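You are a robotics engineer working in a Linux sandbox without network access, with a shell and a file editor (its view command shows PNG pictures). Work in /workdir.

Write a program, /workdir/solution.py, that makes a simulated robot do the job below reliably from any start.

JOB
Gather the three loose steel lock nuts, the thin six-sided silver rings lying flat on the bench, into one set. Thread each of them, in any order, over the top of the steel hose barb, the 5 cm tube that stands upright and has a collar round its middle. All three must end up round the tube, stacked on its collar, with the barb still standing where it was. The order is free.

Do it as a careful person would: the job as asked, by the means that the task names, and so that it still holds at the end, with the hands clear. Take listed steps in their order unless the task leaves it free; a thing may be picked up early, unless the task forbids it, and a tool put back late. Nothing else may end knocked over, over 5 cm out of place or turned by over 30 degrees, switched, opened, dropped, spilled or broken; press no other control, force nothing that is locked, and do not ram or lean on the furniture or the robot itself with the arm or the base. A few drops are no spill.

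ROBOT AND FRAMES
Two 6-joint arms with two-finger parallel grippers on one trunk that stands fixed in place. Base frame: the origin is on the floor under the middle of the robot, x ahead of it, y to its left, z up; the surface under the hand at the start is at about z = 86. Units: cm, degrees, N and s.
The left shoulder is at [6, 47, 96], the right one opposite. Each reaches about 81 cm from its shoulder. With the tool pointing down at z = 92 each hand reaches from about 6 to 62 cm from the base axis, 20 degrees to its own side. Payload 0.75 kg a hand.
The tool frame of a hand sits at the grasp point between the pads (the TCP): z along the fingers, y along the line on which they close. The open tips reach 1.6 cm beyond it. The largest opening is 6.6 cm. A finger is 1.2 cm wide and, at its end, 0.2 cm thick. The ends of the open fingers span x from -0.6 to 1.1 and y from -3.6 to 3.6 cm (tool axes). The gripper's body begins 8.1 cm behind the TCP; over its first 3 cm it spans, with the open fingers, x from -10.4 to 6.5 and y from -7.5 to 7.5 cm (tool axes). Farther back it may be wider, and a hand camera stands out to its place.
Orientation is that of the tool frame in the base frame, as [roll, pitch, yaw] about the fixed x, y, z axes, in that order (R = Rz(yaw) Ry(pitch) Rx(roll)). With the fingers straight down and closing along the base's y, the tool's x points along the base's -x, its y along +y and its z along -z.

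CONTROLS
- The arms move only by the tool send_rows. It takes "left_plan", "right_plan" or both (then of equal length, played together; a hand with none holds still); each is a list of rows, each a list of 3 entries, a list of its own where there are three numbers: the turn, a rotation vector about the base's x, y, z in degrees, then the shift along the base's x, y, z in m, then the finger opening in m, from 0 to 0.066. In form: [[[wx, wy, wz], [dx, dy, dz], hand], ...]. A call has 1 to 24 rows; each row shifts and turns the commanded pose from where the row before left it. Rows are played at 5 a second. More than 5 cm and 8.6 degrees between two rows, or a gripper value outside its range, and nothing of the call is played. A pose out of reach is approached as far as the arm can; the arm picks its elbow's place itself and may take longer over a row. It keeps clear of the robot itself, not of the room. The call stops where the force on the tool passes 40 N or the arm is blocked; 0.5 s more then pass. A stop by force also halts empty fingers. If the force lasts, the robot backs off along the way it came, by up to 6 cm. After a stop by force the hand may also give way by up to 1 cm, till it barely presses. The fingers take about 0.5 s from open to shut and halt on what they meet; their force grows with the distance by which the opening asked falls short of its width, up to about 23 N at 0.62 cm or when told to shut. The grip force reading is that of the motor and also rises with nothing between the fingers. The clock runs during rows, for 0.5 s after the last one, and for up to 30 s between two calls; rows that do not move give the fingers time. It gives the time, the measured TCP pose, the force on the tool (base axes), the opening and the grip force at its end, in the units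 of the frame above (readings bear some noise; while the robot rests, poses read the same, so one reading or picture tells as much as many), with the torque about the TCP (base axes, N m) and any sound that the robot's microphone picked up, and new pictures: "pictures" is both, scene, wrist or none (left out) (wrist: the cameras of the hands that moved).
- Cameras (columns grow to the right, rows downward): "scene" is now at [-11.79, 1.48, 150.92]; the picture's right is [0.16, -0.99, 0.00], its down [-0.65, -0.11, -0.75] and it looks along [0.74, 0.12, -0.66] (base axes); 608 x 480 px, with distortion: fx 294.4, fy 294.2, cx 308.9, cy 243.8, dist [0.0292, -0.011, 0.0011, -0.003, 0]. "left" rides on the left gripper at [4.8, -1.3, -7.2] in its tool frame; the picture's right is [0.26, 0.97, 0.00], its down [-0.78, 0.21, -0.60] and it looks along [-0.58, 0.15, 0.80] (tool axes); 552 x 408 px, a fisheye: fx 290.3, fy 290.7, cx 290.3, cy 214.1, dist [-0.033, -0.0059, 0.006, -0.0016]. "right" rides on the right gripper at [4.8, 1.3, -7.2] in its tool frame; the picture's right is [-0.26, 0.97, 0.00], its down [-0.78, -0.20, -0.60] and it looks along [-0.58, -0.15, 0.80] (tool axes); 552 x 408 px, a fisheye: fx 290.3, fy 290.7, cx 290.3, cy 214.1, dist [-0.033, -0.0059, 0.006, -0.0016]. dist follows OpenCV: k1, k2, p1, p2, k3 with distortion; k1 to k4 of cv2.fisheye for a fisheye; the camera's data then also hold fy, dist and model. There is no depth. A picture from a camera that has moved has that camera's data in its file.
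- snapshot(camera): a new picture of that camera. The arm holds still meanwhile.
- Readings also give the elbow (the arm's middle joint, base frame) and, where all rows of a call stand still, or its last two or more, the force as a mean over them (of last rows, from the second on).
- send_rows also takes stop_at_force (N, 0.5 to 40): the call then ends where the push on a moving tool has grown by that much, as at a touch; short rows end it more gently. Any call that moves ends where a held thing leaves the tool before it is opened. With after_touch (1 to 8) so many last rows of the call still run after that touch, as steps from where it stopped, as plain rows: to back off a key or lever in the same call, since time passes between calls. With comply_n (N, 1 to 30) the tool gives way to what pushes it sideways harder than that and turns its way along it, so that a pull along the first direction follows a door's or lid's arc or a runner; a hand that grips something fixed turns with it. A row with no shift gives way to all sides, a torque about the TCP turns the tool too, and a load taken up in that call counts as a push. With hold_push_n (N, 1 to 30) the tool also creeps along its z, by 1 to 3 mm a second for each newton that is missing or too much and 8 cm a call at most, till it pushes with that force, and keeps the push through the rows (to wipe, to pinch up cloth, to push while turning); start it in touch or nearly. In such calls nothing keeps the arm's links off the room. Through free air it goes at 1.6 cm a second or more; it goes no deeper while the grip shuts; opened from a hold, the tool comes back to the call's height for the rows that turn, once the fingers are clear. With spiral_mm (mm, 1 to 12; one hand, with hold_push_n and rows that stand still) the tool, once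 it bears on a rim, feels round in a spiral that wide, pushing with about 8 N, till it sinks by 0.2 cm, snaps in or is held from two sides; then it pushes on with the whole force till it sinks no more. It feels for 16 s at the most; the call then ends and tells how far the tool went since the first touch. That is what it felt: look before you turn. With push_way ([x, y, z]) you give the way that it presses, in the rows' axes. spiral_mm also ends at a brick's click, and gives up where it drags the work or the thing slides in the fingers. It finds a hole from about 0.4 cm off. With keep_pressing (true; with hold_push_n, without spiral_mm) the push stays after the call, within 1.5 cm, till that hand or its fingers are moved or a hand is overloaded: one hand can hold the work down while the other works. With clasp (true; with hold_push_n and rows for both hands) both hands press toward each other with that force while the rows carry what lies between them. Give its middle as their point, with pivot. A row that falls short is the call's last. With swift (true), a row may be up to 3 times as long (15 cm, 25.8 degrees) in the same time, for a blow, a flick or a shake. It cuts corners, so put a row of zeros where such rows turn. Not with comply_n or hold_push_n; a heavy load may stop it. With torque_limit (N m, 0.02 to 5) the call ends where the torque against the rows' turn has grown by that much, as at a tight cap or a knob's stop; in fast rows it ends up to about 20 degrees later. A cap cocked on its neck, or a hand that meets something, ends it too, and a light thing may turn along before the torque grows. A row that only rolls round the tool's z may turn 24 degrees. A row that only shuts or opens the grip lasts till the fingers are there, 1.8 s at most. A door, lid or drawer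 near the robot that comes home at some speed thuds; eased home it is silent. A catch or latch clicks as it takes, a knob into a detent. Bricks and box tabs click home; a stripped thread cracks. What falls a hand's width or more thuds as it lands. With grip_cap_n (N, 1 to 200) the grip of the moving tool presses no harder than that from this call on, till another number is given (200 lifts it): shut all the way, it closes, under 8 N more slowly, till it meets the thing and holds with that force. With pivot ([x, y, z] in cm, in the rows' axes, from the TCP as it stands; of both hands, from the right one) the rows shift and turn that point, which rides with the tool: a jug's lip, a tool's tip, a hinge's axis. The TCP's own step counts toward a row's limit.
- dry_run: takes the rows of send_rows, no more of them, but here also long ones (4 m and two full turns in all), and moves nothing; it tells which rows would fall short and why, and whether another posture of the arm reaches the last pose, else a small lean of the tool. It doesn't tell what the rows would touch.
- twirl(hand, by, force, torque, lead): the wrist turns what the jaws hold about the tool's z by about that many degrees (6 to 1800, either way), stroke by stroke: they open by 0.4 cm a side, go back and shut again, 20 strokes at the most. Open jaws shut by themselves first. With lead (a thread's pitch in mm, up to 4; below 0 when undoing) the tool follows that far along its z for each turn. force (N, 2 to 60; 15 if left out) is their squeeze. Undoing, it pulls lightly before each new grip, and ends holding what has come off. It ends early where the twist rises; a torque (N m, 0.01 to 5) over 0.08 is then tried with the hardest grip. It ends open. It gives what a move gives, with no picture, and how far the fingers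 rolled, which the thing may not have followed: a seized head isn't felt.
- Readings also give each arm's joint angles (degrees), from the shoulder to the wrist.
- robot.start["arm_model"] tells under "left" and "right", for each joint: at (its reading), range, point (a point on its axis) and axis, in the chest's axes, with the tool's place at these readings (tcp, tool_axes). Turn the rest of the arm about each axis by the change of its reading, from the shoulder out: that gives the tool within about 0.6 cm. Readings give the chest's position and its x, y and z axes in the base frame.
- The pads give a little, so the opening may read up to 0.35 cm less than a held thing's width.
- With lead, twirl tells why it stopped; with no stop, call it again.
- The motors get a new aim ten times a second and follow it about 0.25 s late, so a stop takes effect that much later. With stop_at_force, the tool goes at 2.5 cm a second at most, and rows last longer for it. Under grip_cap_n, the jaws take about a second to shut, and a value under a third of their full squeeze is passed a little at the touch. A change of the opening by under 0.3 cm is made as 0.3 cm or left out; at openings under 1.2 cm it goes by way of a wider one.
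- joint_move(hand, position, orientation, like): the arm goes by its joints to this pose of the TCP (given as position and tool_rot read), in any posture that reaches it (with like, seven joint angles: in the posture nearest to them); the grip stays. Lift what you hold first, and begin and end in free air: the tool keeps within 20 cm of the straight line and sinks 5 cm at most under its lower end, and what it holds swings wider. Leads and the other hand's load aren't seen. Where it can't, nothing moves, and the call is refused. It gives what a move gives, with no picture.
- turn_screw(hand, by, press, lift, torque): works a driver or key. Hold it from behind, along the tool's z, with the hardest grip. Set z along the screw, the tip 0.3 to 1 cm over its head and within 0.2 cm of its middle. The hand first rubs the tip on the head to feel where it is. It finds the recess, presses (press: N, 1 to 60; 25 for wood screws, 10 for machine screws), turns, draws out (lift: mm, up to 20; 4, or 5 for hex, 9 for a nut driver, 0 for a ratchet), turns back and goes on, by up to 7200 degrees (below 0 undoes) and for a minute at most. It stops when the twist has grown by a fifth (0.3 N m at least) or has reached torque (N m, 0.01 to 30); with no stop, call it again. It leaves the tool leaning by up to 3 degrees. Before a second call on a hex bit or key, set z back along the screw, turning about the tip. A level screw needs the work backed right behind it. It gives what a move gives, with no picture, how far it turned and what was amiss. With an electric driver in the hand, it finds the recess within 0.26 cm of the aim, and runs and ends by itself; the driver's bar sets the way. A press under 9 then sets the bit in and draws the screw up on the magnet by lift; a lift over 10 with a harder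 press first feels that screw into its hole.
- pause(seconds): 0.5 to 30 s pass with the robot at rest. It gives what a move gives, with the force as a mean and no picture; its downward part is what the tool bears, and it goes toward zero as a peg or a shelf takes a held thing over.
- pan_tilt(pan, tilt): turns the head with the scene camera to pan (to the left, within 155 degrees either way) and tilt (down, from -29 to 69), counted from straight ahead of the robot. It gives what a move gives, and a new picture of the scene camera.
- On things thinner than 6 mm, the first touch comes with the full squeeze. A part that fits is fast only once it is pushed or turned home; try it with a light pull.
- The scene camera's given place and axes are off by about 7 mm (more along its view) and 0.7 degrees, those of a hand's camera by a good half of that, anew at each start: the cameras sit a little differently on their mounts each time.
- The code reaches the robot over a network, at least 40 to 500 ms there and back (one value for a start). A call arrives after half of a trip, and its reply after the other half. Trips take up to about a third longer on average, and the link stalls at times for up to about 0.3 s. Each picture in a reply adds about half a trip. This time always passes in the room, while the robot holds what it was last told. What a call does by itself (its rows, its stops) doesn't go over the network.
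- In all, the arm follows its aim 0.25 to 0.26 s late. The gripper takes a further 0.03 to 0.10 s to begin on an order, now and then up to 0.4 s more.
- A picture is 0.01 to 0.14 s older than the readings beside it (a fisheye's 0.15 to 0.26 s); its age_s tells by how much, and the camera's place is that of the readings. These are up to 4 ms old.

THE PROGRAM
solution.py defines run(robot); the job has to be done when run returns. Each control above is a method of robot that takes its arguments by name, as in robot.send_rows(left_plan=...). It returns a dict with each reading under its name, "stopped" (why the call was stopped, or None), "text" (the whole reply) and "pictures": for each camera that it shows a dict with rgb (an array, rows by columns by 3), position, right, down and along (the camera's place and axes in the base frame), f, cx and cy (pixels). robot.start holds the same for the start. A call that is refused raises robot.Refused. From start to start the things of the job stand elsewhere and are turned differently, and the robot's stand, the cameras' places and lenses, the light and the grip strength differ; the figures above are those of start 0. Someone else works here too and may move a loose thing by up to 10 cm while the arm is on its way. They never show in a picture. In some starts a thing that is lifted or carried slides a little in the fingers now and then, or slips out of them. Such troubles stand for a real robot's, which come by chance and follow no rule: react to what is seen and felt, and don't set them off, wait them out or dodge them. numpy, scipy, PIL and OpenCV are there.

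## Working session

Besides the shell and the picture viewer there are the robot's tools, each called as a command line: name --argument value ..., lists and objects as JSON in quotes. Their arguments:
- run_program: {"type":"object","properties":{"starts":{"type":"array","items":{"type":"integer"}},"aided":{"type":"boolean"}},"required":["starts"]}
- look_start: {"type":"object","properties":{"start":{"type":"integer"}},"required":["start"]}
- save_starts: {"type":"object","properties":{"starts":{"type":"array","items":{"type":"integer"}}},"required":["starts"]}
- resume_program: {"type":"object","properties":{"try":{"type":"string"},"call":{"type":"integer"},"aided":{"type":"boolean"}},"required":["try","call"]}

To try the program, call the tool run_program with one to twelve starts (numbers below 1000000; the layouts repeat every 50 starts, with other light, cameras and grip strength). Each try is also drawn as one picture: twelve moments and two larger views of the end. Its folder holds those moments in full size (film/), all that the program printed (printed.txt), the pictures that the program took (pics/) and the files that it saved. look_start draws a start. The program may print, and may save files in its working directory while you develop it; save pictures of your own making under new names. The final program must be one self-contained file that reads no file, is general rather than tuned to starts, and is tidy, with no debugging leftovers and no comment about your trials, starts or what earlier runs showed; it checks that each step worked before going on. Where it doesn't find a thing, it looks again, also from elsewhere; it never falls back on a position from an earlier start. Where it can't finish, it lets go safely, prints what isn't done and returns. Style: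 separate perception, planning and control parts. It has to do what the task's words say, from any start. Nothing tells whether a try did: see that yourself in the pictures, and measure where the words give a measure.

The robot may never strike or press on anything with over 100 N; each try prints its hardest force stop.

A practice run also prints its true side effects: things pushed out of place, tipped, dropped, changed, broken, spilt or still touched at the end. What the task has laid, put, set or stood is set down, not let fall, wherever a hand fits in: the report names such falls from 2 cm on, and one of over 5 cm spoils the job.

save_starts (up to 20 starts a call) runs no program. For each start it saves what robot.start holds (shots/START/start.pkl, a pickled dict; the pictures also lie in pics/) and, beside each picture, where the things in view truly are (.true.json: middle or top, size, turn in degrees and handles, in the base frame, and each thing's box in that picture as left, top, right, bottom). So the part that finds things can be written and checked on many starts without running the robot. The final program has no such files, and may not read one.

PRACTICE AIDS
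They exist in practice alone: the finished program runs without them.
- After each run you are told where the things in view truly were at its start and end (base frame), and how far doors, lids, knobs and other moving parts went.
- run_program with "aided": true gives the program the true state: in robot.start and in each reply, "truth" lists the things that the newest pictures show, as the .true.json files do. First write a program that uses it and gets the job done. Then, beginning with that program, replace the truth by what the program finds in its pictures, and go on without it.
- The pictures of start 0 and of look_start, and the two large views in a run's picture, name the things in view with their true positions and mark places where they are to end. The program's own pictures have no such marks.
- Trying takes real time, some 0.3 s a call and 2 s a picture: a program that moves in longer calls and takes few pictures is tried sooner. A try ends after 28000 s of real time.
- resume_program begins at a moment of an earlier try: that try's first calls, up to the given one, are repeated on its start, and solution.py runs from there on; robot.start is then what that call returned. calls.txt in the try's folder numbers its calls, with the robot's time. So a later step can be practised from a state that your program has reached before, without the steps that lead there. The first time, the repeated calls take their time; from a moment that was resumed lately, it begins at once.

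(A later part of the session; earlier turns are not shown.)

```bash
cd /workdir; cat src/b_view.py src/c_find.py
```

```text
# ---------------------------------------------------------------------------------- perception

class View:
    """A fisheye picture and the pose of the camera that took it."""

    def __init__(self, picture, pose, joints=None):
        self.rgb = picture["rgb"].astype(np.float32)
        self.focal = np.array([picture["f"], picture["fy"]])
        self.middle = np.array([picture["cx"], picture["cy"]])
        self.dist = np.r_[picture["dist"][::-1], 1.0]
        self.pose, self.joints = pose, joints

    def project(self, points, pose=None):
        local = (pose or self.pose).local(points)
        radius = np.hypot(local[..., 0], local[..., 1]) + 1e-12
        angle = np.arctan2(radius, local[..., 2])
        scale = angle * np.polyval(self.dist, angle ** 2) / radius
        return local[..., :2] * scale[..., None] * self.focal + self.middle

    def on_level(self, pixels, height, pose=None):
        """Where the rays of these pixels meet a level plane."""
        pose = pose or self.pose
        flat = (pixels - self.middle) / self.focal
        angle = bent = np.linalg.norm(flat, axis=-1, keepdims=True) + 1e-12
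        for _ in range(6):
            angle = bent / np.polyval(self.dist, angle ** 2)
        rays = np.concatenate([flat * np.sin(angle) / bent, np.cos(angle)], -1) @ pose.R.T
        return pose.t + rays * (height - pose.t[2]) / rays[..., 2:]

    def from_above(self, image, centre, cells, step, border=np.nan):
        """The image laid out on a level grid round centre; columns run along x, rows along y."""
        ticks = np.arange(-cells, cells + 1) * step
        x, y = np.meshgrid(ticks, ticks)
        pixels = self.project(np.dstack([x, y, 0 * x]) + centre).astype(np.float32)
        return cv2.remap(image, pixels, None, cv2.INTER_LINEAR, borderValue=border)

    @cached_property
    def light(self):
        return np.log(self.rgb.mean(2) + 10)

    @cached_property
    def blueness(self):
        return blurred(np.log((self.rgb[..., 2] + 10) / (self.rgb[..., 0] + 10)), 0.7)

    @cached_property
    def steel(self):
        """High on steel, which is bluer than wood in the shade and brighter in the glare."""
        return 0.75 * self.blueness + 0.5 * blurred(self.light, 0.7)

    @cached_property
    def grain(self):
        """The fine pattern of the wood; NaN on the fingers and in burnt-out glare."""
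        grey = blurred(self.rgb.mean(2), 1.5)
        usable = ((grey > 0.4 * np.percentile(grey, 70)) & (grey < 245)).astype(np.uint8)
        usable = cv2.erode(usable, np.ones((11, 11), np.uint8), borderValue=0)
        grain = np.clip(blurred(self.light, 0.8) - blurred(self.light, 3.0), -0.04, 0.04)
        return np.where(usable, grain, np.float32("nan"))


def blurred(image, sigma):
    return cv2.GaussianBlur(image, (0, 0), sigma)


def sample(image, pixels):
    return map_coordinates(image, [pixels[..., 1], pixels[..., 0]], order=1, mode="nearest")


def summit(before, at, after):
    """Offset of a parabola's top from the middle one of three samples."""
    return np.clip((before - after) / (2 * np.minimum(before + after - 2 * at, -1e-9)), -1, 1)


def edge_normals(view, points, tangents, pose=None):
    pixels = view.project(points, pose)
    along = view.project(points + 0.01 * tangents, pose) - pixels
    along /= np.linalg.norm(along, axis=1, keepdims=True)
    return pixels, along[:, ::-1] * [-1, 1]


def fit_outline(view, image, outline, spread, reaches):
    """Fit outline(x) -> (points, tangents) to the edges at which the image rises.

    Seen from the camera, the brighter side lies to the right of each tangent. x starts at zero
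    and is expected within spread. Gives x and the share of the outline that lies on an edge.
    """
    x, spread = np.zeros(len(spread)), np.asarray(spread, float)
    for reach in reaches:
        pixels, normals = edge_normals(view, *outline(x))
        offsets = np.arange(-reach - 0.75, reach + 0.76, 0.25)
        profile = sample(image, pixels[:, None] + offsets[:, None] * normals[:, None])
        rise, rows = profile[:, 6:] - profile[:, :-6], np.arange(len(pixels))
        best = np.clip(rise.argmax(1), 1, rise.shape[1] - 2)
        found = offsets[best + 3] + 0.25 * summit(*(rise[rows, best + d] for d in (-1, 0, 1)))
        edges = pixels + found[:, None] * normals
        strength = np.clip(rise[rows, best] / 0.05, 0, 1)

        def misses(y):
            return ((view.project(outline(y)[0]) - edges) * normals).sum(1)

        for _ in range(3):
            miss, jacobian = slopes(misses, x)
            weighted = jacobian.T * strength / (1 + (4 * miss / reach) ** 2) / 0.5 ** 2
            x = x - np.linalg.solve(weighted @ jacobian + np.diag(spread ** -2),
                                    weighted @ miss + x / spread ** 2)
    return x, float(np.mean(strength * (np.abs(misses(x)) < 1.0)))


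def finger_outline(width):
    """The edges of both fingers against the bench, in the tool frame."""
    points, tangents = [], []
    for side in (-1, 1):
        y = side * width / 2
        edges = [((TIP_FRONT, y), (TIP_BACK - TIP_FRONT, 0, 0), np.linspace(0.2, 0.8, 8), side),
                 ((TIP_BACK, y), (BACK_SLOPE, side * INNER_SLOPE, -1), np.linspace(0.3, 3, 14), side),
                 ((TIP_FRONT, y + side * TIP_THICKNESS), (FRONT_SLOPE, side * OUTER_SLOPE, -1),
                  np.linspace(0.3, 2.5, 14), -side)]
        for begin, way, lengths, sense in edges:
            points += [spot(begin, TIP_END) + length * np.array(way) for length in lengths]
            tangents += [sense * np.array(way, float)] * len(lengths)
    return np.array(points), np.array(tangents)


def find_mount(picture, tool, width):
    """The camera's pose in the tool frame, from where it sees the fingers; and the fit's share."""
    given = Pose(squared_up([picture[key] for key in ("right", "down", "along")]),
                 np.array(picture["position"], float))
    view = View(picture, tool.inverse() @ given)
    points, tangents = finger_outline(width)
    normals = edge_normals(view, points, tangents)[1]
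    ticks = np.arange(-1.5, 1.51, 0.1)
    shifts = np.stack(np.meshgrid(ticks, ticks, ticks), -1).reshape(-1, 3)
    pixels, soft = view.project(points + shifts[:, None]), blurred(view.light, 1.5)
    rise = sample(soft, pixels + 2 * normals) - sample(soft, pixels - 2 * normals)
    shift = shifts[rise.sum(1).argmax()]

    def moved(x):
        return Pose(turn(x[3:]), shift + x[:3])

    x, share = fit_outline(view, blurred(view.rgb.mean(2), 0.7) / 200,
                           lambda x: (moved(x).place(points), tangents),
                           [0.3] * 3 + [0.4 * DEG] * 3, (6, 4, 3, 3))
    return moved(x).inverse() @ view.pose, share


def match_grain(first, second, search=14, patch=16, cells=240):
    """Pixels of two views that show the same spots of the bench."""
    step = (max(first.pose.t[2], second.pose.t[2]) - BENCH) / first.focal[0]
    centre = spot((first.pose.t + second.pose.t) / 2, BENCH)
    one, two = (view.from_above(view.grain, centre, cells, step) for view in (first, second))
    edge, pairs = patch + search, []
    for row in range(edge, 2 * cells - edge, 22):
        for column in range(edge, 2 * cells - edge, 22):
            piece = one[row - patch:row + patch + 1, column - patch:column + patch + 1]
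            field = two[row - edge:row + edge + 1, column - edge:column + edge + 1]
            if np.isnan(piece).any() or np.isnan(field[search:-search, search:-search]).any():
                continue
            likeness = cv2.matchTemplate(np.nan_to_num(field), piece, cv2.TM_CCOEFF_NORMED)
            _, best, _, (i, j) = cv2.minMaxLoc(likeness)
            if best > 0.45 and 0 < i < 2 * search and 0 < j < 2 * search:
                fine = summit(*likeness[j, i - 1:i + 2]), summit(*likeness[j - 1:j + 2, i])
                here = np.array([column, row]) - cells
                pairs.append([spot(here, 0), spot(here + fine + (i - search, j - search), 0)])
    pairs = np.reshape(pairs, (-1, 2, 3)) * step + centre
    return first.project(pairs[:, 0]), second.project(pairs[:, 1])


class Eye:
    """A hand's camera. It learns by how much the arm's joints truly lie off their readings."""

    PRIOR = np.array([0.3, 0.6, 0.8, 3.0, 3.0, 3.0]) * DEG
    PLAY = np.array([0.08, 0.06, 0.06, 0.1, 0.1, 0.1]) * DEG
    DRIFT = np.array([0.005, 0.03, 0.03, 0.03, 0.03, 0.03]) * DEG

    def __init__(self, chain):
        self.chain = chain
        self.mount = None
        self.offsets = np.zeros(6)
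        self.doubt = np.diag(self.PRIOR ** 2)
        self.last = None

    def camera(self, joints):
        return self.chain.pose(joints) @ self.mount

    def see(self, picture, joints):
        """Place a picture that was taken at these joint readings, and learn from it."""
        view = View(picture, self.camera(joints + self.offsets), joints)
        if self.last is not None:
            self._learn(self.last, view)
        self.last = view
        return view

    def place_anew(self, view):
        """Give an earlier view the benefit of what has been learnt since."""
        view.pose = self.camera(view.joints + self.offsets)

    def _learn(self, old, new):
        """Make the two views agree on the bench; x holds the offsets and each view's play."""
        old_pixels, new_pixels = match_grain(old, new)
        if len(old_pixels) < 20:
            return

        def misses(x):
            points = old.on_level(old_pixels, BENCH, self.camera(old.joints + x[:6] + x[6:12]))
            return (new.project(points, self.camera(new.joints + x[:6] + x[12:])) - new_pixels).ravel()

        prior = np.diag(np.r_[np.zeros(6), self.PLAY ** -2, self.PLAY ** -2])
        prior[:6, :6] = np.linalg.inv(self.doubt + np.diag(self.DRIFT ** 2))
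        x = expected = np.r_[self.offsets, np.zeros(12)]
        for tolerance in (8, 4, 2, 1, 0.6, 0.4, 0.4):
            miss, jacobian = slopes(misses, x)
            distance = np.hypot(miss[::2], miss[1::2])
            weighted = jacobian.T * np.repeat(1 / (1 + (distance / tolerance) ** 2) ** 2, 2) / 0.6 ** 2
            information = weighted @ jacobian + prior
            x = x - np.linalg.solve(information, weighted @ miss + prior @ (x - expected))
        self.note = (len(distance), int(np.sum(distance < 0.7)), float(np.median(distance)), x[6:] / DEG)  # DEV
        if np.sum(distance < 0.7) >= max(15, 0.4 * len(distance)):
            self.offsets, self.doubt = x[:6], np.linalg.inv(information)[:6, :6]
            self.place_anew(new)


def ring_response(plan, step, bright, dark, ranks):
    """By how much a level picture is brighter at some radii round each cell than at others.

    Twenty directions are ranked, weakest first, and those of the given ranks count.
    """
    def brightest(way, radii):
        return np.max([cv2.warpAffine(plan, np.c_[np.eye(2), -way[:2] * radius / step], plan.shape,
                                      borderValue=np.nan) for radius in radii], axis=0)

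    rises = [brightest(way, bright) - brightest(way, dark) for way in compass(np.arange(20) * np.pi / 10)]
    return np.sort(np.nan_to_num(rises), axis=0)[ranks].mean(0)


def find_rings(view, image, centre, extent, pattern, least):
    """Places and scores of the rings on the level of centre within extent of it, best first."""
    step = (view.pose.t[2] - centre[2]) / view.focal[0]
    cells = int((extent + 1.5) / step)
    response = ring_response(view.from_above(image, centre, cells, step), step, *pattern)
    size = 2 * int(1.2 / step) + 1
    tops = (response >= cv2.dilate(response, np.ones((size, size), np.uint8))) & (response > least)
    found = []
    for row, column in np.argwhere(tops[1:-1, 1:-1]) + 1:
        fine = summit(*response[row, column - 1:column + 2]), summit(*response[row - 1:row + 2, column])
        place = centre + spot((np.array([column, row]) + fine - cells) * step, 0)
        if apart(place, centre) < extent:
            found.append((place, float(response[row, column])))
    return sorted(found, key=lambda entry: -entry[1])


def find_nuts(view, near, extent):
    """Steel rings of a nut's size that lie on the bench."""
    return find_rings(view, view.steel, spot(near, BENCH + 0.3), extent, ([0.85], [0.4, 1.3], slice(1, 15)), 0.05)


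def find_bores(view, near, extent, least=0.55):
    """Dark round spots at the height of the barb's top."""
    pattern = [0.46, 0.55], [0.15], slice(0, 4)
    return find_rings(view, blurred(view.light, 0.7), spot(near, BARB_TOP), extent, pattern, least)


def circle(centre, ahead, aside, angles):
    """Points and tangents of an ellipse; ahead and aside are its half axes."""
    cos, sin = np.cos(angles)[:, None], np.sin(angles)[:, None]
    return centre + cos * ahead + sin * aside, cos * aside - sin * ahead


AROUND = np.arange(48) * np.pi / 24


def fit_bore(view, top):
    """The middle of the barb's top from the edge of its bore, and the fit's share."""
    def outline(x):
        radius = BARB_BORE + x[2]
        return circle(top + spot(x, 0), radius * compass(0.0), radius * compass(np.pi / 2), AROUND)

    x, share = fit_outline(view, blurred(view.light, 0.7), outline, (0.15, 0.15, 0.02), (3, 2, 1.5))
    return top + spot(x, 0), share


def fit_hole(view, middle, ahead, aside):
    """The hole of a held nut over bare wood: its middle, its length along ahead, the fit's share."""
    inside = view.project(np.vstack([circle(middle, r * ahead, r * aside, AROUND)[0] for r in (0.1, 0.3)]))
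    light = blurred(view.light, 0.7)
    unlike = np.hypot(view.blueness - np.median(sample(view.blueness, inside)),
                      0.4 * (light - np.median(sample(light, inside))))

    def rim(shift, radius):
        points = circle(middle + shift * ahead, radius * ahead, radius * aside, AROUND)[0]
        return np.sqrt(sample(unlike, view.project(points))).mean()

    shift = max(np.arange(-0.6, 0.61, 0.03), key=lambda s: rim(s, 0.8) - rim(s, 0.6))

    def centre(x):
        return middle + (shift + x[0]) * ahead + x[1] * aside

    def outline(x):
        radius = NUT_BORE + x[2]
        return circle(centre(x), (radius + x[3]) * ahead, radius * aside, AROUND)

    x, share = fit_outline(view, unlike, outline, (0.2, 0.04, 0.03, 0.1), (4, 2.5, 2))
    return centre(x), x[2], x[3], share


@dataclass(eq=False)
class Nut:
    """A loose nut: the middle of its underside, the direction of a corner, how plainly it showed."""
    place: np.ndarray
    yaw: float
    score: float
    corners: float
    failures: int = 0


def footprint(view, height):
    """The middle and radius of the part of a level that the camera sees steeply enough."""
    return view.pose.t, 0.85 * (view.pose.t[2] - height)


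def loose_nuts(view, barb):
    """The nuts on the bench in this view; rings that the barb covers are left out."""
    nuts = []
    for place, score in find_nuts(view, *footprint(view, BENCH)):
        pixel = view.project(place)
        if min(apart(view.on_level(pixel, z), barb) for z in np.linspace(BENCH, BARB_TOP, 12)) < 1.0:
            continue
        rim = sample(view.steel, view.project(place + 0.97 * compass(AROUND)))
        wave = np.mean(rim * np.exp(6j * AROUND))
        nuts.append(Nut(spot(place, BENCH), np.angle(wave) / 6, score, abs(wave)))
    return nuts


def find_barb(views):
    """The dark spot on which most views agree at the height of the barb's top, or None."""
    found = [(index, place, score) for index, view in enumerate(views)
             for place, score in find_bores(view, *footprint(view, BARB_TOP))]
    best, most = None, 1.1
    for _, place, _ in found:
        group = [entry for entry in found if apart(entry[1], place) < 0.5]
        cameras = [views[index].pose.t for index, _, _ in group]
        total = sum(score for _, _, score in group)
        if total > most and max(apart(camera, cameras[0]) for camera in cameras) > 4.5:
            best, most = max(group, key=lambda entry: entry[2])[1], total
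    note("barb votes", best, most, [(i, *p[:2].round(1).tolist(), round(s, 2)) for i, p, s in found])  # DEV
    return best


def hold_likeness(before, after, middle, ahead, aside):
    """How alike two views show the rim of a held nut that the first one has at this place."""
    rim = np.vstack([circle(middle, r * ahead, r * aside, AROUND)[0] for r in np.arange(0.74, 0.92, 0.03)])
    pixels = before.project(rim)
    return float(np.corrcoef([sample(blurred(view.light, 0.7), pixels) for view in (before, after)])[0, 1])


class Bench:
    """What is known of the things. The arms' frames differ a little, so each has its own barb."""

    def __init__(self):
        self.barbs = {}
        self.nuts = []

    def barb(self, side):
        return self.barbs.get(side, next(iter(self.barbs.values()), None))

    def place_barb(self, side, top):
        self.barbs = {other: place for other, place in self.barbs.items() if apart(place, top) < 3}
        self.barbs[side] = top

    def add(self, nuts):
        for nut in nuts:
            twins = [other for other in self.nuts if apart(other.place, nut.place) < 1.7]
            nut.score = max(other.score for other in [nut, *twins])
            nut.failures = max(other.failures for other in [nut, *twins])
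            self.nuts = [other for other in self.nuts if other not in twins] + [nut]

    def forget(self, place, radius):
        self.nuts = [nut for nut in self.nuts if apart(nut.place, place) > radius]
```

```bash
cd /workdir; cat src/d_plan.py src/e_arm.py
```

```text
# ------------------------------------------------------------------------------------ planning

LEAN, FAR_LEAN = 27 * DEG, 33 * DEG
LEAN_COSTS = {LEAN: 0.0, FAR_LEAN: 2.0, 13 * DEG: 8.0, 0.0: 9.0}
TIP = np.array([0.0, 0.0, TIP_END])
GRIP_OPEN = 3.3
TRAVEL_HEIGHT, SURVEY_HEIGHT = BARB_TOP + 3.2, BENCH + 13.0


@dataclass
class Stance:
    """The way that a hand faces, and how far it leans back from the upright."""
    heading: float
    lean: float = LEAN

    @property
    def ahead(self):
        return compass(self.heading)

    @property
    def forward(self):
        """The level way ahead in the tool frame."""
        return np.array([np.cos(self.lean), 0.0, np.sin(self.lean)])

    @property
    def seat(self):
        """The middle of a well held nut's underside in the tool frame."""
        return TIP + (TIP_BACK, 0, 0) + np.interp(self.lean, [0, LEAN], [0.49, 0.15]) * self.forward

    def over(self, place, point=None):
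        """The pose that has a point of the tool, or else its seat, at this place."""
        R = turn(UP * self.heading) @ turn([0, -self.lean, 0]) @ np.diag([1.0, -1.0, -1.0])
        return Pose(R, place - R @ (self.seat if point is None else point))


def hand_hull():
    """Points on the fingers, as far open as they are near things, and on the gripper's body."""
    depth, across, outward = np.meshgrid(np.arange(0, 9.7, 0.25), np.linspace(0, 1, 9), np.linspace(0, 1, 4))
    x = across * (TIP_FRONT + FRONT_SLOPE * depth) + (1 - across) * (TIP_BACK + BACK_SLOPE * depth)
    y = outward * (GRIP_OPEN / 2 + TIP_THICKNESS + OUTER_SLOPE * depth) + (1 - outward) * NUT_FLAT
    finger = np.stack([x, y, TIP_END - depth], -1).reshape(-1, 3)
    body = np.meshgrid(np.linspace(-10.4, 6.5, 20), np.linspace(-7.5, 7.5, 18), np.linspace(-8.1, -14.1, 7))
    return np.vstack([finger, finger * (1, -1, 1), np.stack(body, -1).reshape(-1, 3)])


HULL = hand_hull()


def clearance(pose, barb, nuts):
    """The least gap between the things and a hand that comes straight down to this pose."""
    points = pose.place(HULL)
    gaps = []
    for top, radius in [(barb, COLLAR_RIM)] + [(nut.place + UP * NUT_HEIGHT, NUT_CORNER) for nut in nuts]:
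        low = points[points[:, 2] < top[2] + 0.8]
        gaps.append(np.linalg.norm(low[:, :2] - top[:2], axis=1).min(initial=np.inf) - radius)
    return min(gaps)


def within_reach(chain, pose):
    """The pose, drawn toward the shoulder as far as it needs to be."""
    while chain.slack(pose) < 1.0:
        pose = pose.shifted(-0.25 * compass(chain.bearing(pose.place(chain.wrist))))
    return pose


def best_stance(arm, place, stances, barb=None, nuts=()):
    """The merit and the stance that suits best at a place; the stance is None if none will do."""
    best = -np.inf, None
    for stance in stances:
        pose = stance.over(place)
        joints, slack = arm.chain.posture(pose), arm.chain.slack(pose)
        gap = np.inf if barb is None else clearance(pose, barb, nuts)
        if joints is not None and slack > 1.0 and gap > 0.15:
            merit = (min(slack, 7.0) + 10 * min(gap, 1.0) - LEAN_COSTS[stance.lean]
                     - 0.4 * abs(joints[5] - arm.joints[5]))
            best = max(best, (merit, stance), key=lambda entry: entry[0])
    return best


def outward(arm, place):
    """A stance that reaches far, with the hand's roll on the side where it is now."""
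    return Stance(arm.chain.bearing(place) + np.copysign(25 * DEG, arm.chain.sense * arm.joints[5]))


def plan_grip(arm, nut, bench):
    stances = [Stance(nut.yaw + k * 60 * DEG, lean) for k in range(6) for lean in LEAN_COSTS]
    others = [other for other in bench.nuts if apart(other.place, nut.place) > 1.7]
    return best_stance(arm, nut.place, stances, bench.barb(arm.side), others)


def plan_threading(arm, lean, bench):
    """The stance in which this arm threads a nut that it holds at this lean, or None."""
    if lean < LEAN:
        return None
    top = bench.barb(arm.side)
    stances = [Stance(arm.chain.bearing(top) + swing * DEG, lean) for swing in (-25, -15, 15, 25)]
    return best_stance(arm, top + UP, stances)[1]


def choose_threaders(arms, bench):
    """The arms that reach the barb with ease, or else the one that reaches it best."""
    slacks = {arm: arm.chain.slack(outward(arm, bench.barb(arm.side)).over(bench.barb(arm.side) + UP))
              for arm in arms}
    return [arm for arm in arms if slacks[arm] >= min(3.5, max(slacks.values()))]


def choose_arm(arms, active, nut, bench):
    """The arm to pick this nut up: one that can thread it too, if there is a good grip for it."""
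    threaders = choose_threaders(arms, bench)
    return max(arms, key=lambda arm: plan_grip(arm, nut, bench)[0] + 4.0 * (arm in threaders) + (arm is active))


def plan_rest(arm, lean, arms, bench):
    """A free place, and the stance there, where this arm can leave a nut for a threading arm."""
    barb, threaders = bench.barb(arm.side), choose_threaders(arms, bench)

    def cost(place):
        reach = max(apart(place, arm.chain.shoulder),
                    min(apart(place, other.chain.shoulder) for other in threaders))
        return max(reach, 54.0) + 0.05 * apart(place, arm.pose.t)

    for place in sorted((spot((x, y), BENCH) for x in range(26, 46, 2) for y in range(-20, 21, 2)), key=cost):
        if apart(place, barb) > 8 and all(apart(place, nut.place) > 6 for nut in bench.nuts):
            stances = [Stance(arm.chain.bearing(place) + swing * DEG, lean) for swing in (-60, -30, 30, 60)]
            stance = best_stance(arm, place, stances, barb, bench.nuts)[1]
            if stance and clearance(stance.over(place), barb, bench.nuts) > 2.5:
                return place, stance
    return None


def survey_stations(side):
    """Where an arm looks first; the short steps at the outset serve its calibration."""
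    return [spot((x, y * SIDES[side]), SURVEY_HEIGHT)
            for x, y in [(35, 22), (35, 17), (30, 17), (23, 21), (23, 5), (35, 4), (47, 5), (47, 21)]]


def search_stations(near, attempt):
    """Places to look from for a thing that is missing: a grid that each attempt lays anew."""
    x0, y0 = [(0, 0), (5, 6), (-3, 3)][attempt % 3]
    grid = [spot((x + x0, y + y0), SURVEY_HEIGHT - 2 * (attempt % 2))
            for x in (22, 32, 42, 52) for y in range(-42, 43, 12)]
    return sorted(grid, key=lambda place: apart(place, near) + 10 * (place[1] * near[1] < 0))


# ------------------------------------------------------------------------------------- control

class Trouble(Exception):
    """A step did not work out; the job may go on with another try."""


class Arm:
    """One arm with its hand and camera. Goals are true poses; play and friction are made up for."""

    # How far a joint rests short of its command after going down and after going up in angle,
    # and how much of a miss is learnt for the way that it went and for the other way.
    LAG = np.array([[-0.16, -2.2, -0.57, -0.2, -0.25, -0.2], [0.16, -0.3, -0.27, 0.1, 0.05, 0.1]]) * DEG
    GAINS = np.array([[0.6, 0.7, 0.4, 0.4, 0.4, 0.4], [0.2, 0.0, 0.35, 0.35, 0.35, 0.35]])
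    ROWS = 24

    def __init__(self, robot, side):
        self.robot, self.side = robot, side
        self.chain = Chain(robot.start, side)
        self.eye = Eye(self.chain)
        self.lag = self.LAG.copy()
        self._read(robot.start)
        self.command = self.joints
        self.opening = min(self.width, WIDE_OPEN)

    @property
    def pose(self):
        return self.chain.pose(self.joints + self.eye.offsets)

    def _read(self, reply):
        angles = np.radians(reply[self.side + "_joint angles"])[Chain.JOINTS]
        joints = self.chain.solve(tool_reading(reply, self.side), angles)
        self.joints = angles if joints is None else joints
        self.width = reply[self.side + "_width"]
        self.reply = reply

    def rise_to(self, height):
        """Go straight up by an absolute command, which also tells what the arm now aims at."""
        pose = self.chain.pose(self.joints)
        pose = pose.shifted(UP * max(0.0, height - pose.t[2]))
        self.command = self.chain.solve(pose, self.joints)
        angles = Rotation.from_matrix(pose.R).as_euler("xyz", degrees=True)
        self._read(self.robot.joint_move(hand=self.side, position=pose.t.tolist(),
                                         orientation=angles.tolist()))

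    def _play(self, path, openings=None, look=False):
        """Send one row for each of these joint commands."""
        poses = [self.chain.pose(joints) for joints in [self.command, *path]]
        openings = [self.opening] * len(path) if openings is None else openings
        rows = [[(turn_vector(b.R @ a.R.T) / DEG).tolist(), ((b.t - a.t) / 100).tolist(), float(opening / 100)]
                for a, b, opening in zip(poses, poses[1:], openings)]
        for first in range(0, len(rows), self.ROWS):
            pictures = "wrist" if look and first + self.ROWS >= len(rows) else "none"
            plan = {self.side + "_plan": rows[first:first + self.ROWS]}
            self._read(self.robot.send_rows(pictures=pictures, **plan))
            if self.reply["stopped"]:
                self.command = self.joints
                raise Trouble(f"the {self.side} arm was stopped: {self.reply['stopped']}")
        self.command = path[-1]

    def _level_path(self, begin, end, count):
        """Joint commands from one posture to another that keep the fingertips on an even slope."""
        heights = np.linspace(*(self.chain.pose(joints).place(TIP)[2] for joints in (begin, end)), count)
        path = []
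        for joints, height in zip(np.linspace(begin, end, count), heights):
            pose = self.chain.pose(joints)
            lifted = self.chain.solve(pose.shifted(UP * (height - pose.place(TIP)[2])), joints)
            path.append(joints if lifted is None else lifted)
        return path

    def move(self, goal, pace=3.0, free=True):
        """Go to the pose at pace cm a row. Only moves in free air teach the joints' lag."""
        target = self.chain.posture(goal, 0.0)
        if target is None:
            raise Trouble(f"the {self.side} arm cannot reach {goal.t.round(1)}")
        target = target - self.eye.offsets
        moving = np.abs(target - self.joints) > 0.04 * DEG
        way, each = (target > self.joints).astype(int), np.arange(6)
        begin = np.where(moving, self.joints + self.lag[way, each], self.command)
        end = np.where(moving, target + self.lag[way, each], self.command)
        probes = [self.chain.pose(joints) for joints in np.linspace(begin, end, 9)]
        count = 8 * max(max(np.linalg.norm(b.t - a.t) / pace,
                            np.linalg.norm(turn_vector(b.R @ a.R.T)) / (7.0 * DEG))
                        for a, b in zip(probes, probes[1:]))
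        self._play([*self._level_path(begin, end, int(count) + 2), end])
        if free:
            miss = moving * np.clip(target - self.joints, -DEG, DEG)
            self.lag[way, each] += self.GAINS[0] * miss
            self.lag[1 - way, each] += self.GAINS[1] * miss
        note("move", self, (target - self.joints) / DEG, goal)  # DEV

    def rise(self, pace=1.0):
        """Go up until the hand is clear of everything on the bench."""
        lacking = TRAVEL_HEIGHT - self.pose.place(TIP)[2]
        if lacking > 1.0:
            self.move(within_reach(self.chain, self.pose.shifted(UP * lacking)), pace)

    def travel(self, goal):
        """Cross to the pose, or to above it where it lies low."""
        self.rise()
        self.move(within_reach(self.chain, goal.shifted(UP * max(0.0, TRAVEL_HEIGHT - goal.place(TIP)[2]))))

    def settle(self, goal, point, tolerance, pace=1.0):
        """Bring a point of the tool over its place in the goal, to within the tolerance."""
        for _ in range(6):
            self.move(goal, pace)
            miss = self.pose.place(point) - goal.place(point)
            if abs(miss[2]) < 0.3:
                if np.hypot(*miss[:2]) < tolerance:
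                    return True
                goal = goal.shifted(UP * miss[2])
        return False

    def ease(self):
        """Aim at where the arm is, so that it no longer presses on what it touches."""
        self._play([self.joints + self.lag.mean(0)] * 2)

    def set_fingers(self, opening, pace=WIDE_OPEN):
        steps = np.linspace(self.width, opening, int(abs(opening - self.width) / pace) + 2)[1:]
        self.opening = opening
        self._play([self.command] * (len(steps) + 1), [*steps, opening])

    def look(self):
        self._play([self.command], look=True)
        picture = self.reply["pictures"][self.side]
        if self.eye.mount is None:
            self.eye.mount, share = find_mount(picture, tool_reading(self.reply, self.side), self.width)
            note("mount", share)  # DEV
        view = self.eye.see(picture, self.joints)
        note("look", self, view)  # DEV
        return view
```

```bash
cd /workdir; cat src/f_job.py src/z_dev.py; cat dig.sh; cat dev.py
```

```text
class Job:
    """The steps of the job. Each checks its outcome and raises Trouble if that is not as meant."""

    TRIES = 24

    def __init__(self, robot):
        self.arms = [Arm(robot, side) for side in SIDES]
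        self.bench = Bench()
        self.threaded = 0
        self.held = None
        self.missed_at = np.array([35.0, 0.0, BENCH])
        self.searches = 0

    def run(self):
        for arm in self.arms:
            arm.rise_to(BENCH + 20)
        for arm in self.arms:
            self.park(arm)
        self.survey()
        for _ in range(self.TRIES):
            try:
                self.free_hand()
                if self.threaded == NUT_COUNT:
                    break
                self.next_nut()
            except Trouble as trouble:
                print("Trying again:", trouble)
        self.free_hand()
        self.park(self.arm)
        print(f"{self.threaded} of {NUT_COUNT} nuts are on the barb.")

    def park(self, arm):
        place = np.array([27.0, 36.0 * SIDES[arm.side], BENCH + 16])
        arm.travel(outward(arm, place).over(place))

    def use(self, arm):
        """Only one arm works over the bench at a time."""
        if arm is not self.arm:
            self.park(self.arm)
            self.arm = arm

    def look_from(self, place):
        self.arm.travel(outward(self.arm, place).over(place))
        return self.arm.look()

    def survey(self):
        views = {}
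        for arm in self.arms:
            self.use(arm)
            views[arm] = [self.look_from(place) for place in survey_stations(arm.side)]
            for view in views[arm]:
                arm.eye.place_anew(view)
            top = find_barb(views[arm])
            if top is not None:
                self.bench.place_barb(arm.side, top)
        if not self.bench.barbs:
            self.search_barb(self.missed_at)
        for arm in self.arms:
            for view in views[arm]:
                self.bench.add(loose_nuts(view, self.bench.barb(arm.side)))
        note("map", self.bench.barbs, [(n.place[:2].round(1).tolist(), round(n.score, 2), round(float(n.corners), 3)) for n in self.bench.nuts])  # DEV

    def search(self, near):
        """Give views of the whole bench one by one, the nearest to a place first."""
        self.searches += 1
        for place in search_stations(near, self.searches):
            self.use(min(self.arms, key=lambda arm: apart(place, arm.chain.shoulder) - 8 * (arm is self.arm)))
            self.arm.set_fingers(WIDE_OPEN)
            yield self.look_from(place)

    def search_barb(self, near):
        views = {arm: [] for arm in self.arms}
        for view in self.search(near):
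            views[self.arm].append(view)
            top = find_barb(views[self.arm][-4:])
            if top is not None:
                return self.bench.place_barb(self.arm.side, top)
        raise Trouble("the barb is not to be seen")

    def search_nut(self):
        for view in self.search(self.missed_at):
            self.bench.add(loose_nuts(view, self.bench.barb(self.arm.side)))
            if any(nut.score > 0.1 for nut in self.bench.nuts):
                return
        if not self.bench.nuts:
            raise Trouble("no further nut is to be seen")

    def next_nut(self):
        """Take a nut to the barb, or else to a place from which it can be taken there."""
        if not any(nut.score > 0.1 for nut in self.bench.nuts):
            self.search_nut()
        nut = max(self.bench.nuts, key=lambda nut: min(nut.score, 0.2) - 0.04 * nut.failures
                  - 0.0002 * apart(nut.place, self.arm.chain.shoulder))
        nut.failures += 1
        self.use(choose_arm(self.arms, self.arm, nut, self.bench))
        self.pick(nut)
        stance = plan_threading(self.arm, self.held.lean, self.bench)
        if stance and self.arm in choose_threaders(self.arms, self.bench):
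            self.thread(stance)

    def sight(self, place, radius):
        """Look at the nut that should lie here, and take in what else the picture shows."""
        view, side = self.arm.look(), self.arm.side
        for top, _ in find_bores(view, self.bench.barb(side), 2.5, least=0.6)[:1]:
            self.bench.place_barb(side, top)
        seen = loose_nuts(view, self.bench.barb(side))
        note("seen", [(n.place[:2].round(2).tolist(), round(n.score, 2), round(float(n.corners), 3), round(n.yaw / DEG)) for n in seen])  # DEV
        self.bench.add(seen)
        near = [nut for nut in seen if apart(nut.place, place) < radius and nut.corners > 0.015]
        if not near:
            self.bench.forget(place, 1.7)
            self.missed_at = place
            raise Trouble("no nut lies where one was expected")
        return max(near, key=lambda nut: nut.score - 0.1 * apart(nut.place, place))

    def pick(self, nut):
        arm = self.arm
        arm.set_fingers(WIDE_OPEN)
        stance = plan_grip(arm, nut, self.bench)[1] or outward(arm, nut.place)
        arm.travel(stance.over(nut.place))
        nut = self.sight(nut.place, 3.0)
        stance = plan_grip(arm, nut, self.bench)[1]
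        if stance is None:
            raise Trouble("there is no room to grip the nut")
        note("grip", stance.heading / DEG, stance.lean / DEG, arm.chain.slack(stance.over(nut.place)), clearance(stance.over(nut.place), self.bench.barb(arm.side), []))  # DEV
        arm.set_fingers(GRIP_OPEN)
        arm.travel(stance.over(nut.place))
        for height in (3.5, 1.2):
            arm.move(within_reach(arm.chain, stance.over(nut.place + UP * height)), 1.0)
            nut = self.sight(nut.place, 0.8)
            twist = wrap(nut.yaw - stance.heading, 60 * DEG)
            if abs(twist) > 10 * DEG:
                raise Trouble("the nut has turned")
            stance.heading += 0.6 * twist
        arm.settle(stance.over(nut.place + UP * 0.8), stance.seat, 0.08)
        arm.move(stance.over(nut.place - UP * 0.2), 0.2, free=False)
        arm.ease()
        arm.set_fingers(NUT_FLAT, 0.45)
        arm.set_fingers(0.0, 0.45)
        self.missed_at = nut.place
        if abs(arm.width - 2 * NUT_FLAT + 0.05) > 0.13:
            raise Trouble("the fingers did not close on the nut's flats")
        self.held = stance
        self.bench.forget(nut.place, 1.7)
        arm.move(within_reach(arm.chain, stance.over(nut.place + UP * 2)), 0.5, free=False)
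        self.check_hold()

    def check_hold(self):
        if self.arm.width < NUT_FLAT:
            raise Trouble("the nut slipped out of the fingers")

    def measure_hold(self, view, stance):
        """The middle of the held nut's underside in the tool frame."""
        self.check_hold()
        pose, aside = self.arm.pose, compass(stance.heading + np.pi / 2)
        middle, wider, longer, share = fit_hole(view, pose.place(stance.seat) + UP * NUT_HEIGHT / 2, stance.ahead, aside)
        hole = pose.local(middle - UP * NUT_HEIGHT / 2)
        note("hold", (hole - stance.seat) @ stance.forward, hole[1], wider, longer, share)  # DEV
        if share < 0.55 or longer < -0.09:
            raise Trouble("the nut does not lie level in the fingers")
        return hole

    def sight_barb(self, view, radius):
        found = find_bores(view, self.bench.barb(self.arm.side), radius, least=0.4)
        if not found:
            self.barb_missing = True
            raise Trouble("the barb does not stand where it was expected")
        top, share = fit_bore(view, found[0][0])
        note("barb", found[0], top, share)  # DEV
        self.bench.place_barb(self.arm.side, top if share > 0.6 else found[0][0])
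        return self.bench.barb(self.arm.side)

    def thread(self, stance):
        arm = self.arm
        arm.travel(stance.over(self.bench.barb(arm.side) - 4 * stance.ahead))
        top = self.sight_barb(arm.look(), 3.5)
        for _ in range(4):
            arm.move(stance.over(top - 2.7 * stance.ahead + UP * 1.3), 1.0)
            before = arm.look()
            top, hole = self.sight_barb(before, 0.8), self.measure_hold(before, stance)
            rim = arm.pose.place(hole) + UP * NUT_HEIGHT, stance.ahead, compass(stance.heading + np.pi / 2)
            arm.settle(stance.over(top + UP * 0.9, hole), hole, 0.1)
            likeness = hold_likeness(before, arm.look(), *rim)
            note("likeness", likeness)  # DEV
            if likeness > 0.7 and self.enter(stance, top, hole):
                return self.seat(stance, top, hole)
        raise Trouble("the nut does not go over the barb")

    def enter(self, stance, top, hole):
        """Lower the nut over the barb's top. True if the top then shows inside the nut, above it."""
        arm = self.arm
        if not arm.settle(stance.over(top + UP * 0.4, hole), hole, 0.08, 0.3):
            return False
        arm.move(stance.over(top - UP * 0.2, hole), 0.2, free=False)
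        arm.move(stance.over(top - UP * 0.8, hole), 0.2, free=False)
        view, nut = arm.look(), arm.pose.place(hole)
        found = find_bores(view, nut, 0.9, least=0.2)
        note("enter", nut - top, [(p - nut, s) for p, s in found])  # DEV
        if arm.width > NUT_FLAT and nut[2] < top[2] - 0.45 and found and apart(found[0][0], nut) < 0.45:
            return True
        arm.move(stance.over(top + UP * 1.3, hole), 0.4)
        return False

    def seat(self, stance, top, hole):
        """Lead the nut down the tube, leave it on the stack, and see that all stands as it should."""
        arm = self.arm
        stack = spot(top, COLLAR_TOP + self.threaded * NUT_HEIGHT + 0.25)
        self.held = None
        self.threaded += 1
        arm.move(stance.over((stack + arm.pose.place(hole)) / 2, hole), 0.2, free=False)
        arm.move(stance.over(stack, hole), 0.2, free=False)
        arm.look()  # DEV
        arm.set_fingers(GRIP_OPEN, 0.45)
        arm.move(stance.over(top + UP * 1.3, hole), 0.6)
        arm.travel(stance.over(top - 4 * stance.ahead))
        view = arm.look()
        self.sight_barb(view, 1.5)
        self.bench.add(loose_nuts(view, top))

    def free_hand(self):
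        """Set down what the hand still holds, open it and lift it."""
        arm = self.arm
        if self.held and arm.width > NUT_FLAT:
            self.put_down()
        elif self.held:
            self.missed_at = spot(arm.pose.t, BENCH)
        self.held = None
        if arm.opening < GRIP_OPEN:
            arm.set_fingers(GRIP_OPEN, 0.45)
        arm.rise()

    def put_down(self):
        arm = self.arm
        place, stance = plan_rest(arm, self.held.lean, self.arms, self.bench)
        arm.travel(stance.over(place))
        arm.move(stance.over(place + UP * 2.5), 1.5)
        arm.move(stance.over(place + UP * 0.8), 0.5)
        arm.move(stance.over(place - UP * 0.1), 0.2, free=False)
        arm.ease()
        self.check_hold()
        arm.set_fingers(GRIP_OPEN, 0.45)
        self.held = None
        self.bench.add([Nut(place, stance.heading, 0.3, 0.0)])
        arm.move(stance.over(place + UP * 2.5), 0.6, free=False)
        self.sight(place, 1.5)


def run(robot):
    Job(robot).run()
import pickle as _pickle, sys as _sys, os as _os
np.set_printoptions(precision=2, suppress=True, linewidth=220)
_LOG = []
_TRUTH = {}
def note(kind, *a):
    who = _sys._getframe(2).f_code.co_name
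    if kind == "move":
        arm, err, goal = a
        p = arm.pose; tip = np.array([0, 0, TIP_END])
        print(f"{arm.reply['t']:6.1f} {arm.side[0]} {who:10.10s} tip", p.place(tip), "miss", p.place(tip) - goal.place(tip), "q", err, f"w {arm.width:.2f}", arm.reply[arm.side + "_ft_force"])
    elif kind == "look":
        arm, v = a
        pic = arm.reply["pictures"][arm.side]; n = getattr(arm.eye, "note", None); arm.eye.note = None
        truth = [t for t in arm.reply.get("truth") or [] if t["name"] in ("steel lock nut", "steel hose barb")]
        _LOG.append(dict(who=who, side=arm.side, t=arm.reply["t"], R=v.pose.R, p=v.pose.t, width=arm.width, truth=truth, joints=arm.joints, offsets=arm.eye.offsets,
                         mount=(arm.eye.mount.R, arm.eye.mount.t), pic={k: x for k, x in pic.items() if k != "rgb"}, png=cv2.imencode(".png", pic["rgb"])[1]))
        print(f"{arm.reply['t']:6.1f} {arm.side[0]} LOOK {len(_LOG) - 1} {who} off", arm.eye.offsets / DEG, n and (n[:2], round(n[2], 2)), n[3][6:] if n else "", f"w {arm.width:.2f}",
              [(t["name"][-3:], *t["centre"], t["tilt"]) for t in truth if apart(t["centre"], arm.pose.t) < 4])
    else:
        print("      ", kind, *a)
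_run = run
def run(robot):
    try:
        _run(robot)
    finally:
        _pickle.dump(_LOG, open("log.pkl", "wb"))
for d in "$@"; do echo "=== $d"; grep -v "^ *[0-9.]* [rl] [a-z_]* *tip\|LOOK\| seen \|^       barb (" $d/printed.txt | sed 's/np.float64//g; s/array//g' | python -c "
import sys,re
for l in sys.stdin: print(re.sub(r'(\d\.\d\d)\d+',r'\1',l.rstrip())[:${W:-330}])"; done
import pickle, glob, json, time, sys
exec(''.join(open(f).read() for f in sorted(glob.glob('/workdir/src/[a-y]_*.py'))))
np.set_printoptions(precision=2,suppress=True,linewidth=220)
def loadpic(path):
    p=json.load(open(path.replace('.png','.json'))); p['rgb']=cv2.imread(path)[...,::-1].copy(); return p
def ppose(p): return Pose(squared_up([p[k] for k in('right','down','along')]),np.array(p['position']))
def grid(A,n,out):
    A=list(A)
    while len(A)%n: A.append(A[0]*0)
    cv2.imwrite(out,np.vstack([np.hstack(A[k:k+n]) for k in range(0,len(A),n)]))
def tile(v,p,half,cells,txt=''):
    im=v.from_above(v.rgb,p,cells,half/cells,0)[...,::-1].clip(0,255).astype(np.uint8).copy()
    for k,l in enumerate(txt.split('\n')): cv2.putText(im,l,(0,10+11*k),0,.35,(0,255,255))
    return im
def load(run):
    d=run if '/' in str(run) else glob.glob(f'/workdir/runs/{int(run):03d}_*')[0]; L=pickle.load(open(d+'/log.pkl','rb'))
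    for k,e in enumerate(L): e['run']=d.rstrip('/').split('/')[-1].replace('_start','/')+f':{k}'
    return L
def view(e):
    return View(dict(e['pic'],rgb=cv2.imdecode(e['png'],1)),Pose(e['R'],e['p']))
def toolof(e): return Pose(e['R'],e['p'])@Pose(*e['mount']).inverse()
def zoom(v,p,r=50,s=2,txt=''):
    u=v.project(p); M=np.float32([[s,0,-(u[0]-r)*s+(s-1)/2],[0,s,-(u[1]-r)*s+(s-1)/2]])
    im=cv2.warpAffine(v.rgb[...,::-1].astype(np.uint8),M,(int(2*r*s),int(2*r*s)),flags=cv2.INTER_CUBIC)
    for k,l in enumerate(txt.split('\n')): cv2.putText(im,l,(0,10+11*k),0,.38,(0,255,255))
    return im
def note(*a): pass
```

```bash
cd /workdir; ls runs; W=220 sh dig.sh runs/012_start57* runs/012_start77* | head -150
```

```text
003_start0
004_start8
005_start8
006_start8
007_start6
008_start6
009_start6
010_start6
011_start6
012_start50
012_start57
012_start72
012_start77
=== runs/012_start57
       mount 0.77
       barb votes None 1.1 [(4, 21.7, -7.1, 0.58), (6, 51.7, -4.1, 1.54), (6, 59.7, -6.6, 1.54), (6, 59.4, -4.2, 1.13), (6, 62.3, -4.2, 0.76), (6, 59.4, -0.8, 0.62), (6, 58.3, -2.1, 0.56)]
       mount 0.77
       barb votes None 1.1 [(3, 21.8, 20.6, 0.62), (6, 52.4, -4.4, 1.37), (6, 59.9, 1.3, 0.73), (6, 56.7, -1.8, 0.68)]
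       barb votes None 1.1 []
       barb votes None 1.1 []
       barb votes None 1.1 [(2, 52.2, -4.3, 1.75), (2, 59.6, -3.3, 1.06), (2, 56.4, -2.7, 0.8), (2, 59.5, 0.2, 0.66)]
       barb votes None 1.1 []
       barb votes None 1.1 [(2, 52.2, -4.3, 1.75), (2, 59.6, -3.3, 1.06), (2, 56.4, -2.7, 0.8), (2, 59.5, 0.2, 0.66)]
       barb votes None 1.1 [(1, 25.6, -13.1, 0.82)]
       barb votes None 1.1 [(1, 52.2, -4.3, 1.75), (1, 59.6, -3.3, 1.06), (1, 56.4, -2.7, 0.8), (1, 59.5, 0.2, 0.66)]
       barb votes None 1.1 [(1, 25.6, -13.1, 0.82), (2, 51.7, -4.1, 2.06)]
       barb votes None 1.1 [(0, 52.2, -4.3, 1.75), (0, 59.6, -3.3, 1.06), (0, 56.4, -2.7, 0.8), (0, 59.5, 0.2, 0.66)]
       barb votes None 1.1 [(3, 61.0, -2.7, 0.95), (3, 60.9, 0.9, 0.65)]
       barb votes None 1.1 [(1, 25.6, -13.1, 0.82), (2, 51.7, -4.1, 2.06)]
       barb votes None 1.1 [(2, 61.0, -2.7, 0.95), (2, 60.9, 0.9, 0.65)]
       barb votes [51.67 -4.12 91.1 ] 2.79 [(0, 25.6, -13.1, 0.82), (1, 51.7, -4.1, 2.06), (3, 61.1, -7.8, 0.93), (3, 61.4, -5.7, 0.8), (3, 51.8, -3.9, 0.73), (3, 60.2, -3.8, 0.68), (3, 67.0, -8.6, 0.59), (3, 63.9, -5.6,
       map {'right': ([51.67, -4.12, 91.1 ])} [([28.6, -13.7], 0.36, 0.04), ([62.6, -3.9], 0.15, 0.00), ([60.9, -30.9], 0.06, 0.03), ([28.6, -1.6], 0.3, 0.02), ([35.3, 15.1], 0.37, 0.00)]
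       grip 119.40 27.0 22.54 18.01
       hold 0.02 0.02 -0.06 0.03 0.87
       likeness 0.93
       enter [ 0.02 -0.   -0.88] [(([ 0.12, -0.03,  0.88]), 1.40)]
       grip 104.17 27.0 15.97 13.93
       hold 0.06 0.02 -0.04 -0.00 0.97
       likeness 0.95
       enter [ 0.06 -0.06 -0.85] [(([ 0.12, -0.04,  0.85]), 1.04)]
       grip 285.17 27.0 24.43 22.86
Trying again: no nut lies where one was expected
Trying again: no nut lies where one was expected
Trying again: no nut lies where one was expected
Trying again: no nut lies where one was expected
Trying again: no nut lies where one was expected
Trying again: no nut lies where one was expected
Trying again: no nut lies where one was expected
Trying again: no nut lies where one was expected
Trying again: no nut lies where one was expected
       grip 284.55 27.0 23.06 24.18
       grip 87.62 27.0 14.68 13.79
       hold -0.05 0.03 -0.05 0.03 0.83
       likeness 0.93
       enter [-0.08 -0.04 -0.89] [(([ 0.25, -0.01,  0.89]), 1.05)]
3 of 3 nuts are on the barb.
=== runs/012_start77
       mount 0.97
       barb votes None 1.1 [(5, 50.0, 0.1, 0.75), (6, 55.6, -3.1, 1.35), (6, 55.6, -0.7, 0.68)]
       mount 0.97
       barb votes [25.87  8.97 91.1 ] 4.52 [(1, 25.9, 8.9, 0.89), (2, 25.9, 9.0, 1.16), (4, 25.9, 9.0, 1.46), (5, 25.9, 9.1, 1.01), (5, 48.9, 0.7, 0.65), (6, 54.4, -2.5, 1.26), (6, 54.5, 0.1, 0.65)]
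       map {'left': ([25.87,  8.97, 91.1 ])} [([57.5, 0.4], 0.12, 0.00), ([36.5, -20.6], 0.34, 0.01), ([22.3, 16.0], 0.34, 0.01), ([29.9, 10.7], 0.33, 0.02), ([56.1, -1.0], 0.16, 0.00)]
       grip 250.44 27.0 29.92 5.14
       hold -0.10 -0.00 -0.03 -0.00 1.0
       likeness 0.98
       enter [ 0.04  0.05 -0.73] [(([ 0.1 , -0.04,  0.73]), 1.14)]
       grip 253.25 27.0 21.62 1.63
       hold -0.01 -0.01 -0.02 -0.00 0.97
       likeness 0.98
       enter [ 0.04 -0.1  -0.76] [(([ 0.03, -0.03,  0.76]), 0.94)]
       grip 62.73 27.0 27.82 28.30
Trying again: the right arm was stopped: stopped in row 12 (right hand): the held thing left the tool; the commanded pose is now the measured one
Trying again: no nut lies where one was expected
Trying again: there is no room to grip the nut
Trying again: no nut lies where one was expected
Trying again: there is no room to grip the nut
Trying again: there is no room to grip the nut
Trying again: no nut lies where one was expected
Trying again: no nut lies where one was expected
Trying again: no nut lies where one was expected
Trying again: no nut lies where one was expected
Trying again: no nut lies where one was expected
       grip 22.95 27.0 12.46 3.89
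       hold 0.20 0.00 -0.03 -0.00 0.85
       likeness 0.97
       enter [ 0.07 -0.07 -0.77] [(([0.09, 0.07, 0.77]), 1.31)]
3 of 3 nuts are on the barb.
```

```bash
cd /workdir; cat t7.py; cat t6.py; cat t10.py; cat sheet.py; ls runs/012_start57*; ls shots
```

```text
from dev import *
rows=[]
PAT=[([.85],[.4,1.3],slice(1,15)),([.85],[.4,1.3],slice(1,9)),([.78,.88],[.4,1.3],slice(1,9)),([.78,.88],[.4,1.3],slice(0,5))]
for d in sys.argv[1:]:
  for e in load(d):
    if e['who'] not in('look_from','sight'): continue
    v=view(e); c,ext=footprint(v,BENCH)
    T=[t['centre'] for t in e['truth'] if 'nut' in t['name'] and t['centre'][2]<86.5]; B=[t['centre'] for t in e['truth'] if 'barb' in t['name']]
    F=find_rings(v,v.steel,spot(c,86.3),ext,PAT[0],.035)
    P=[(p,any(apart(p,t)<2 for t in T)) for p,s in F]
    for t in T:
        if apart(t,c)<ext-1.5 and not any(apart(p,t)<2 for p,s in F): P.append((spot(t,86.3),2))
    for p,k in P:
        if k==0 and B and min(apart(v.on_level(v.project(p),z),B[0]) for z in np.linspace(86,91.1,12))<2: continue
        sc=[max([s for _,s in find_rings(v,v.steel,p,.4,pt,-1)] or [0]) for pt in PAT]
        w=abs(np.mean(sample(v.steel,v.project(p+.97*compass(AROUND)))*np.exp(6j*AROUND)))
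        ang=np.degrees(np.arctan(apart(p,c)/(c[2]-86)))
        rows.append((int(k),sc,w,ang,tile(v,p,2.2,50,f"{e['run']} {ang:.0f}\n"+' '.join(f'{x*100:.0f}' for x in sc)+f' c{w*100:.1f}')))
pickle.dump(rows,open('v/rows.pkl','wb'))
for k in(1,0):
    A=np.array([r[1]+[r[2]] for r in rows if r[0]==k]); print(k,len(A)); print(np.percentile(A,[0,5,10,25,50,75,90,95,100],axis=0).T)
t=sorted([r for r in rows if r[0]],key=lambda r:r[1][0])[:45]; f=sorted([r for r in rows if not r[0]],key=lambda r:-r[1][0])[:45]
grid([r[-1] for r in t+f],15,'v/a.png')
from dev import *
def resp(plan, step, ring, others, lo, hi):
    def around(way, radius):
        shift = np.c_[np.eye(2), -way[:2] * radius / step]
        return cv2.warpAffine(plan, shift, plan.shape, borderValue=np.nan)
    rises = [np.max([around(way, r) for r in ring],0) - np.max([around(way, radius) for radius in others], axis=0) for way in compass(np.arange(20) * np.pi / 10)]
    return np.sort(np.nan_to_num(rises), axis=0)
for run in map(int,sys.argv[1:]):
  L=load(run); B=[t['centre'] for e in L for t in e['truth'] if 'barb' in t['name']][0]
  for k,e in enumerate(L):
    v=view(e); c=spot(v.pose.t,BARB_TOP); h=v.pose.t[2]-BARB_TOP; step=h/290; cells=260
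    S=resp(v.from_above(blurred(v.light,.7),c,cells,step),step,(.46,.55),(.15,),0,0)
    y,x=np.mgrid[-cells:cells+1,-cells:cells+1]*step; near=np.hypot(x+c[0]-B[0],y+c[1]-B[1])<2.2
    u=v.project(spot(B,BARB_TOP)); out=f"{run} {k:2d} {e['who']:9s} ang {np.degrees(np.arctan(apart(B,c)/h)):3.0f} px {u.round()}"
    for lo,hi in((1,15),(1,6),(0,3)):
        R=S[lo:hi].mean(0); out+=f" | {R[near].max(initial=0):.2f} {R[~near].max():.2f}"
    print(out)
from dev import *
st=Stance(0)
for d in sys.argv[1:]:
  L=load(d)
  for k,e in enumerate(L):
    if e['who']!='enter': continue
    b=view(L[k-2]); t=toolof(L[k-2]); a=t.R@st.forward; a[2]=0; a/=np.linalg.norm(a); s=np.cross(UP,a)
    m=fit_hole(b,t.place(st.seat)+UP*.2,a,s)[0]+UP*.2
    print(e['run'],[round(hold_likeness(b,view(L[j]),m,a,s),2) for j in(k-3,k-1,k,k+1)],'shifted',[round(float(np.corrcoef([sample(blurred(v.light,.7),b.project(np.vstack([circle(m+o*a,r*a,r*s,AROUND)[0] for r in np.arange(.74,.92,.03)]))) for v,o in((b,0),(view(L[k-1]),x))])[0,1]),2) for x in(-.2,-.1,-.05,.05,.1,.2)])
from dev import *
L=load(sys.argv[1]); a,b=(int(sys.argv[2]),int(sys.argv[3])) if len(sys.argv)>2 else (0,999)
r=int(sys.argv[4]) if len(sys.argv)>4 else 50
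grid([zoom(view(e),toolof(e).place([0,0,1.5]),r,100/r,f"{k} {e['side'][0]} {e['who']}\nz{toolof(e).place([-.14,0,1.63])[2]:.2f} w{e['width']:.2f}") for k,e in enumerate(L) if a<=k<b],8,'v/a.png')
calls.txt
film
film.png
log.pkl
pics
printed.txt
solution.py
0
1
10
11
12
13
14
15
16
17
18
19
2
20
21
22
23
24
25
26
27
28
29
3
4
5
6
7
8
9
```

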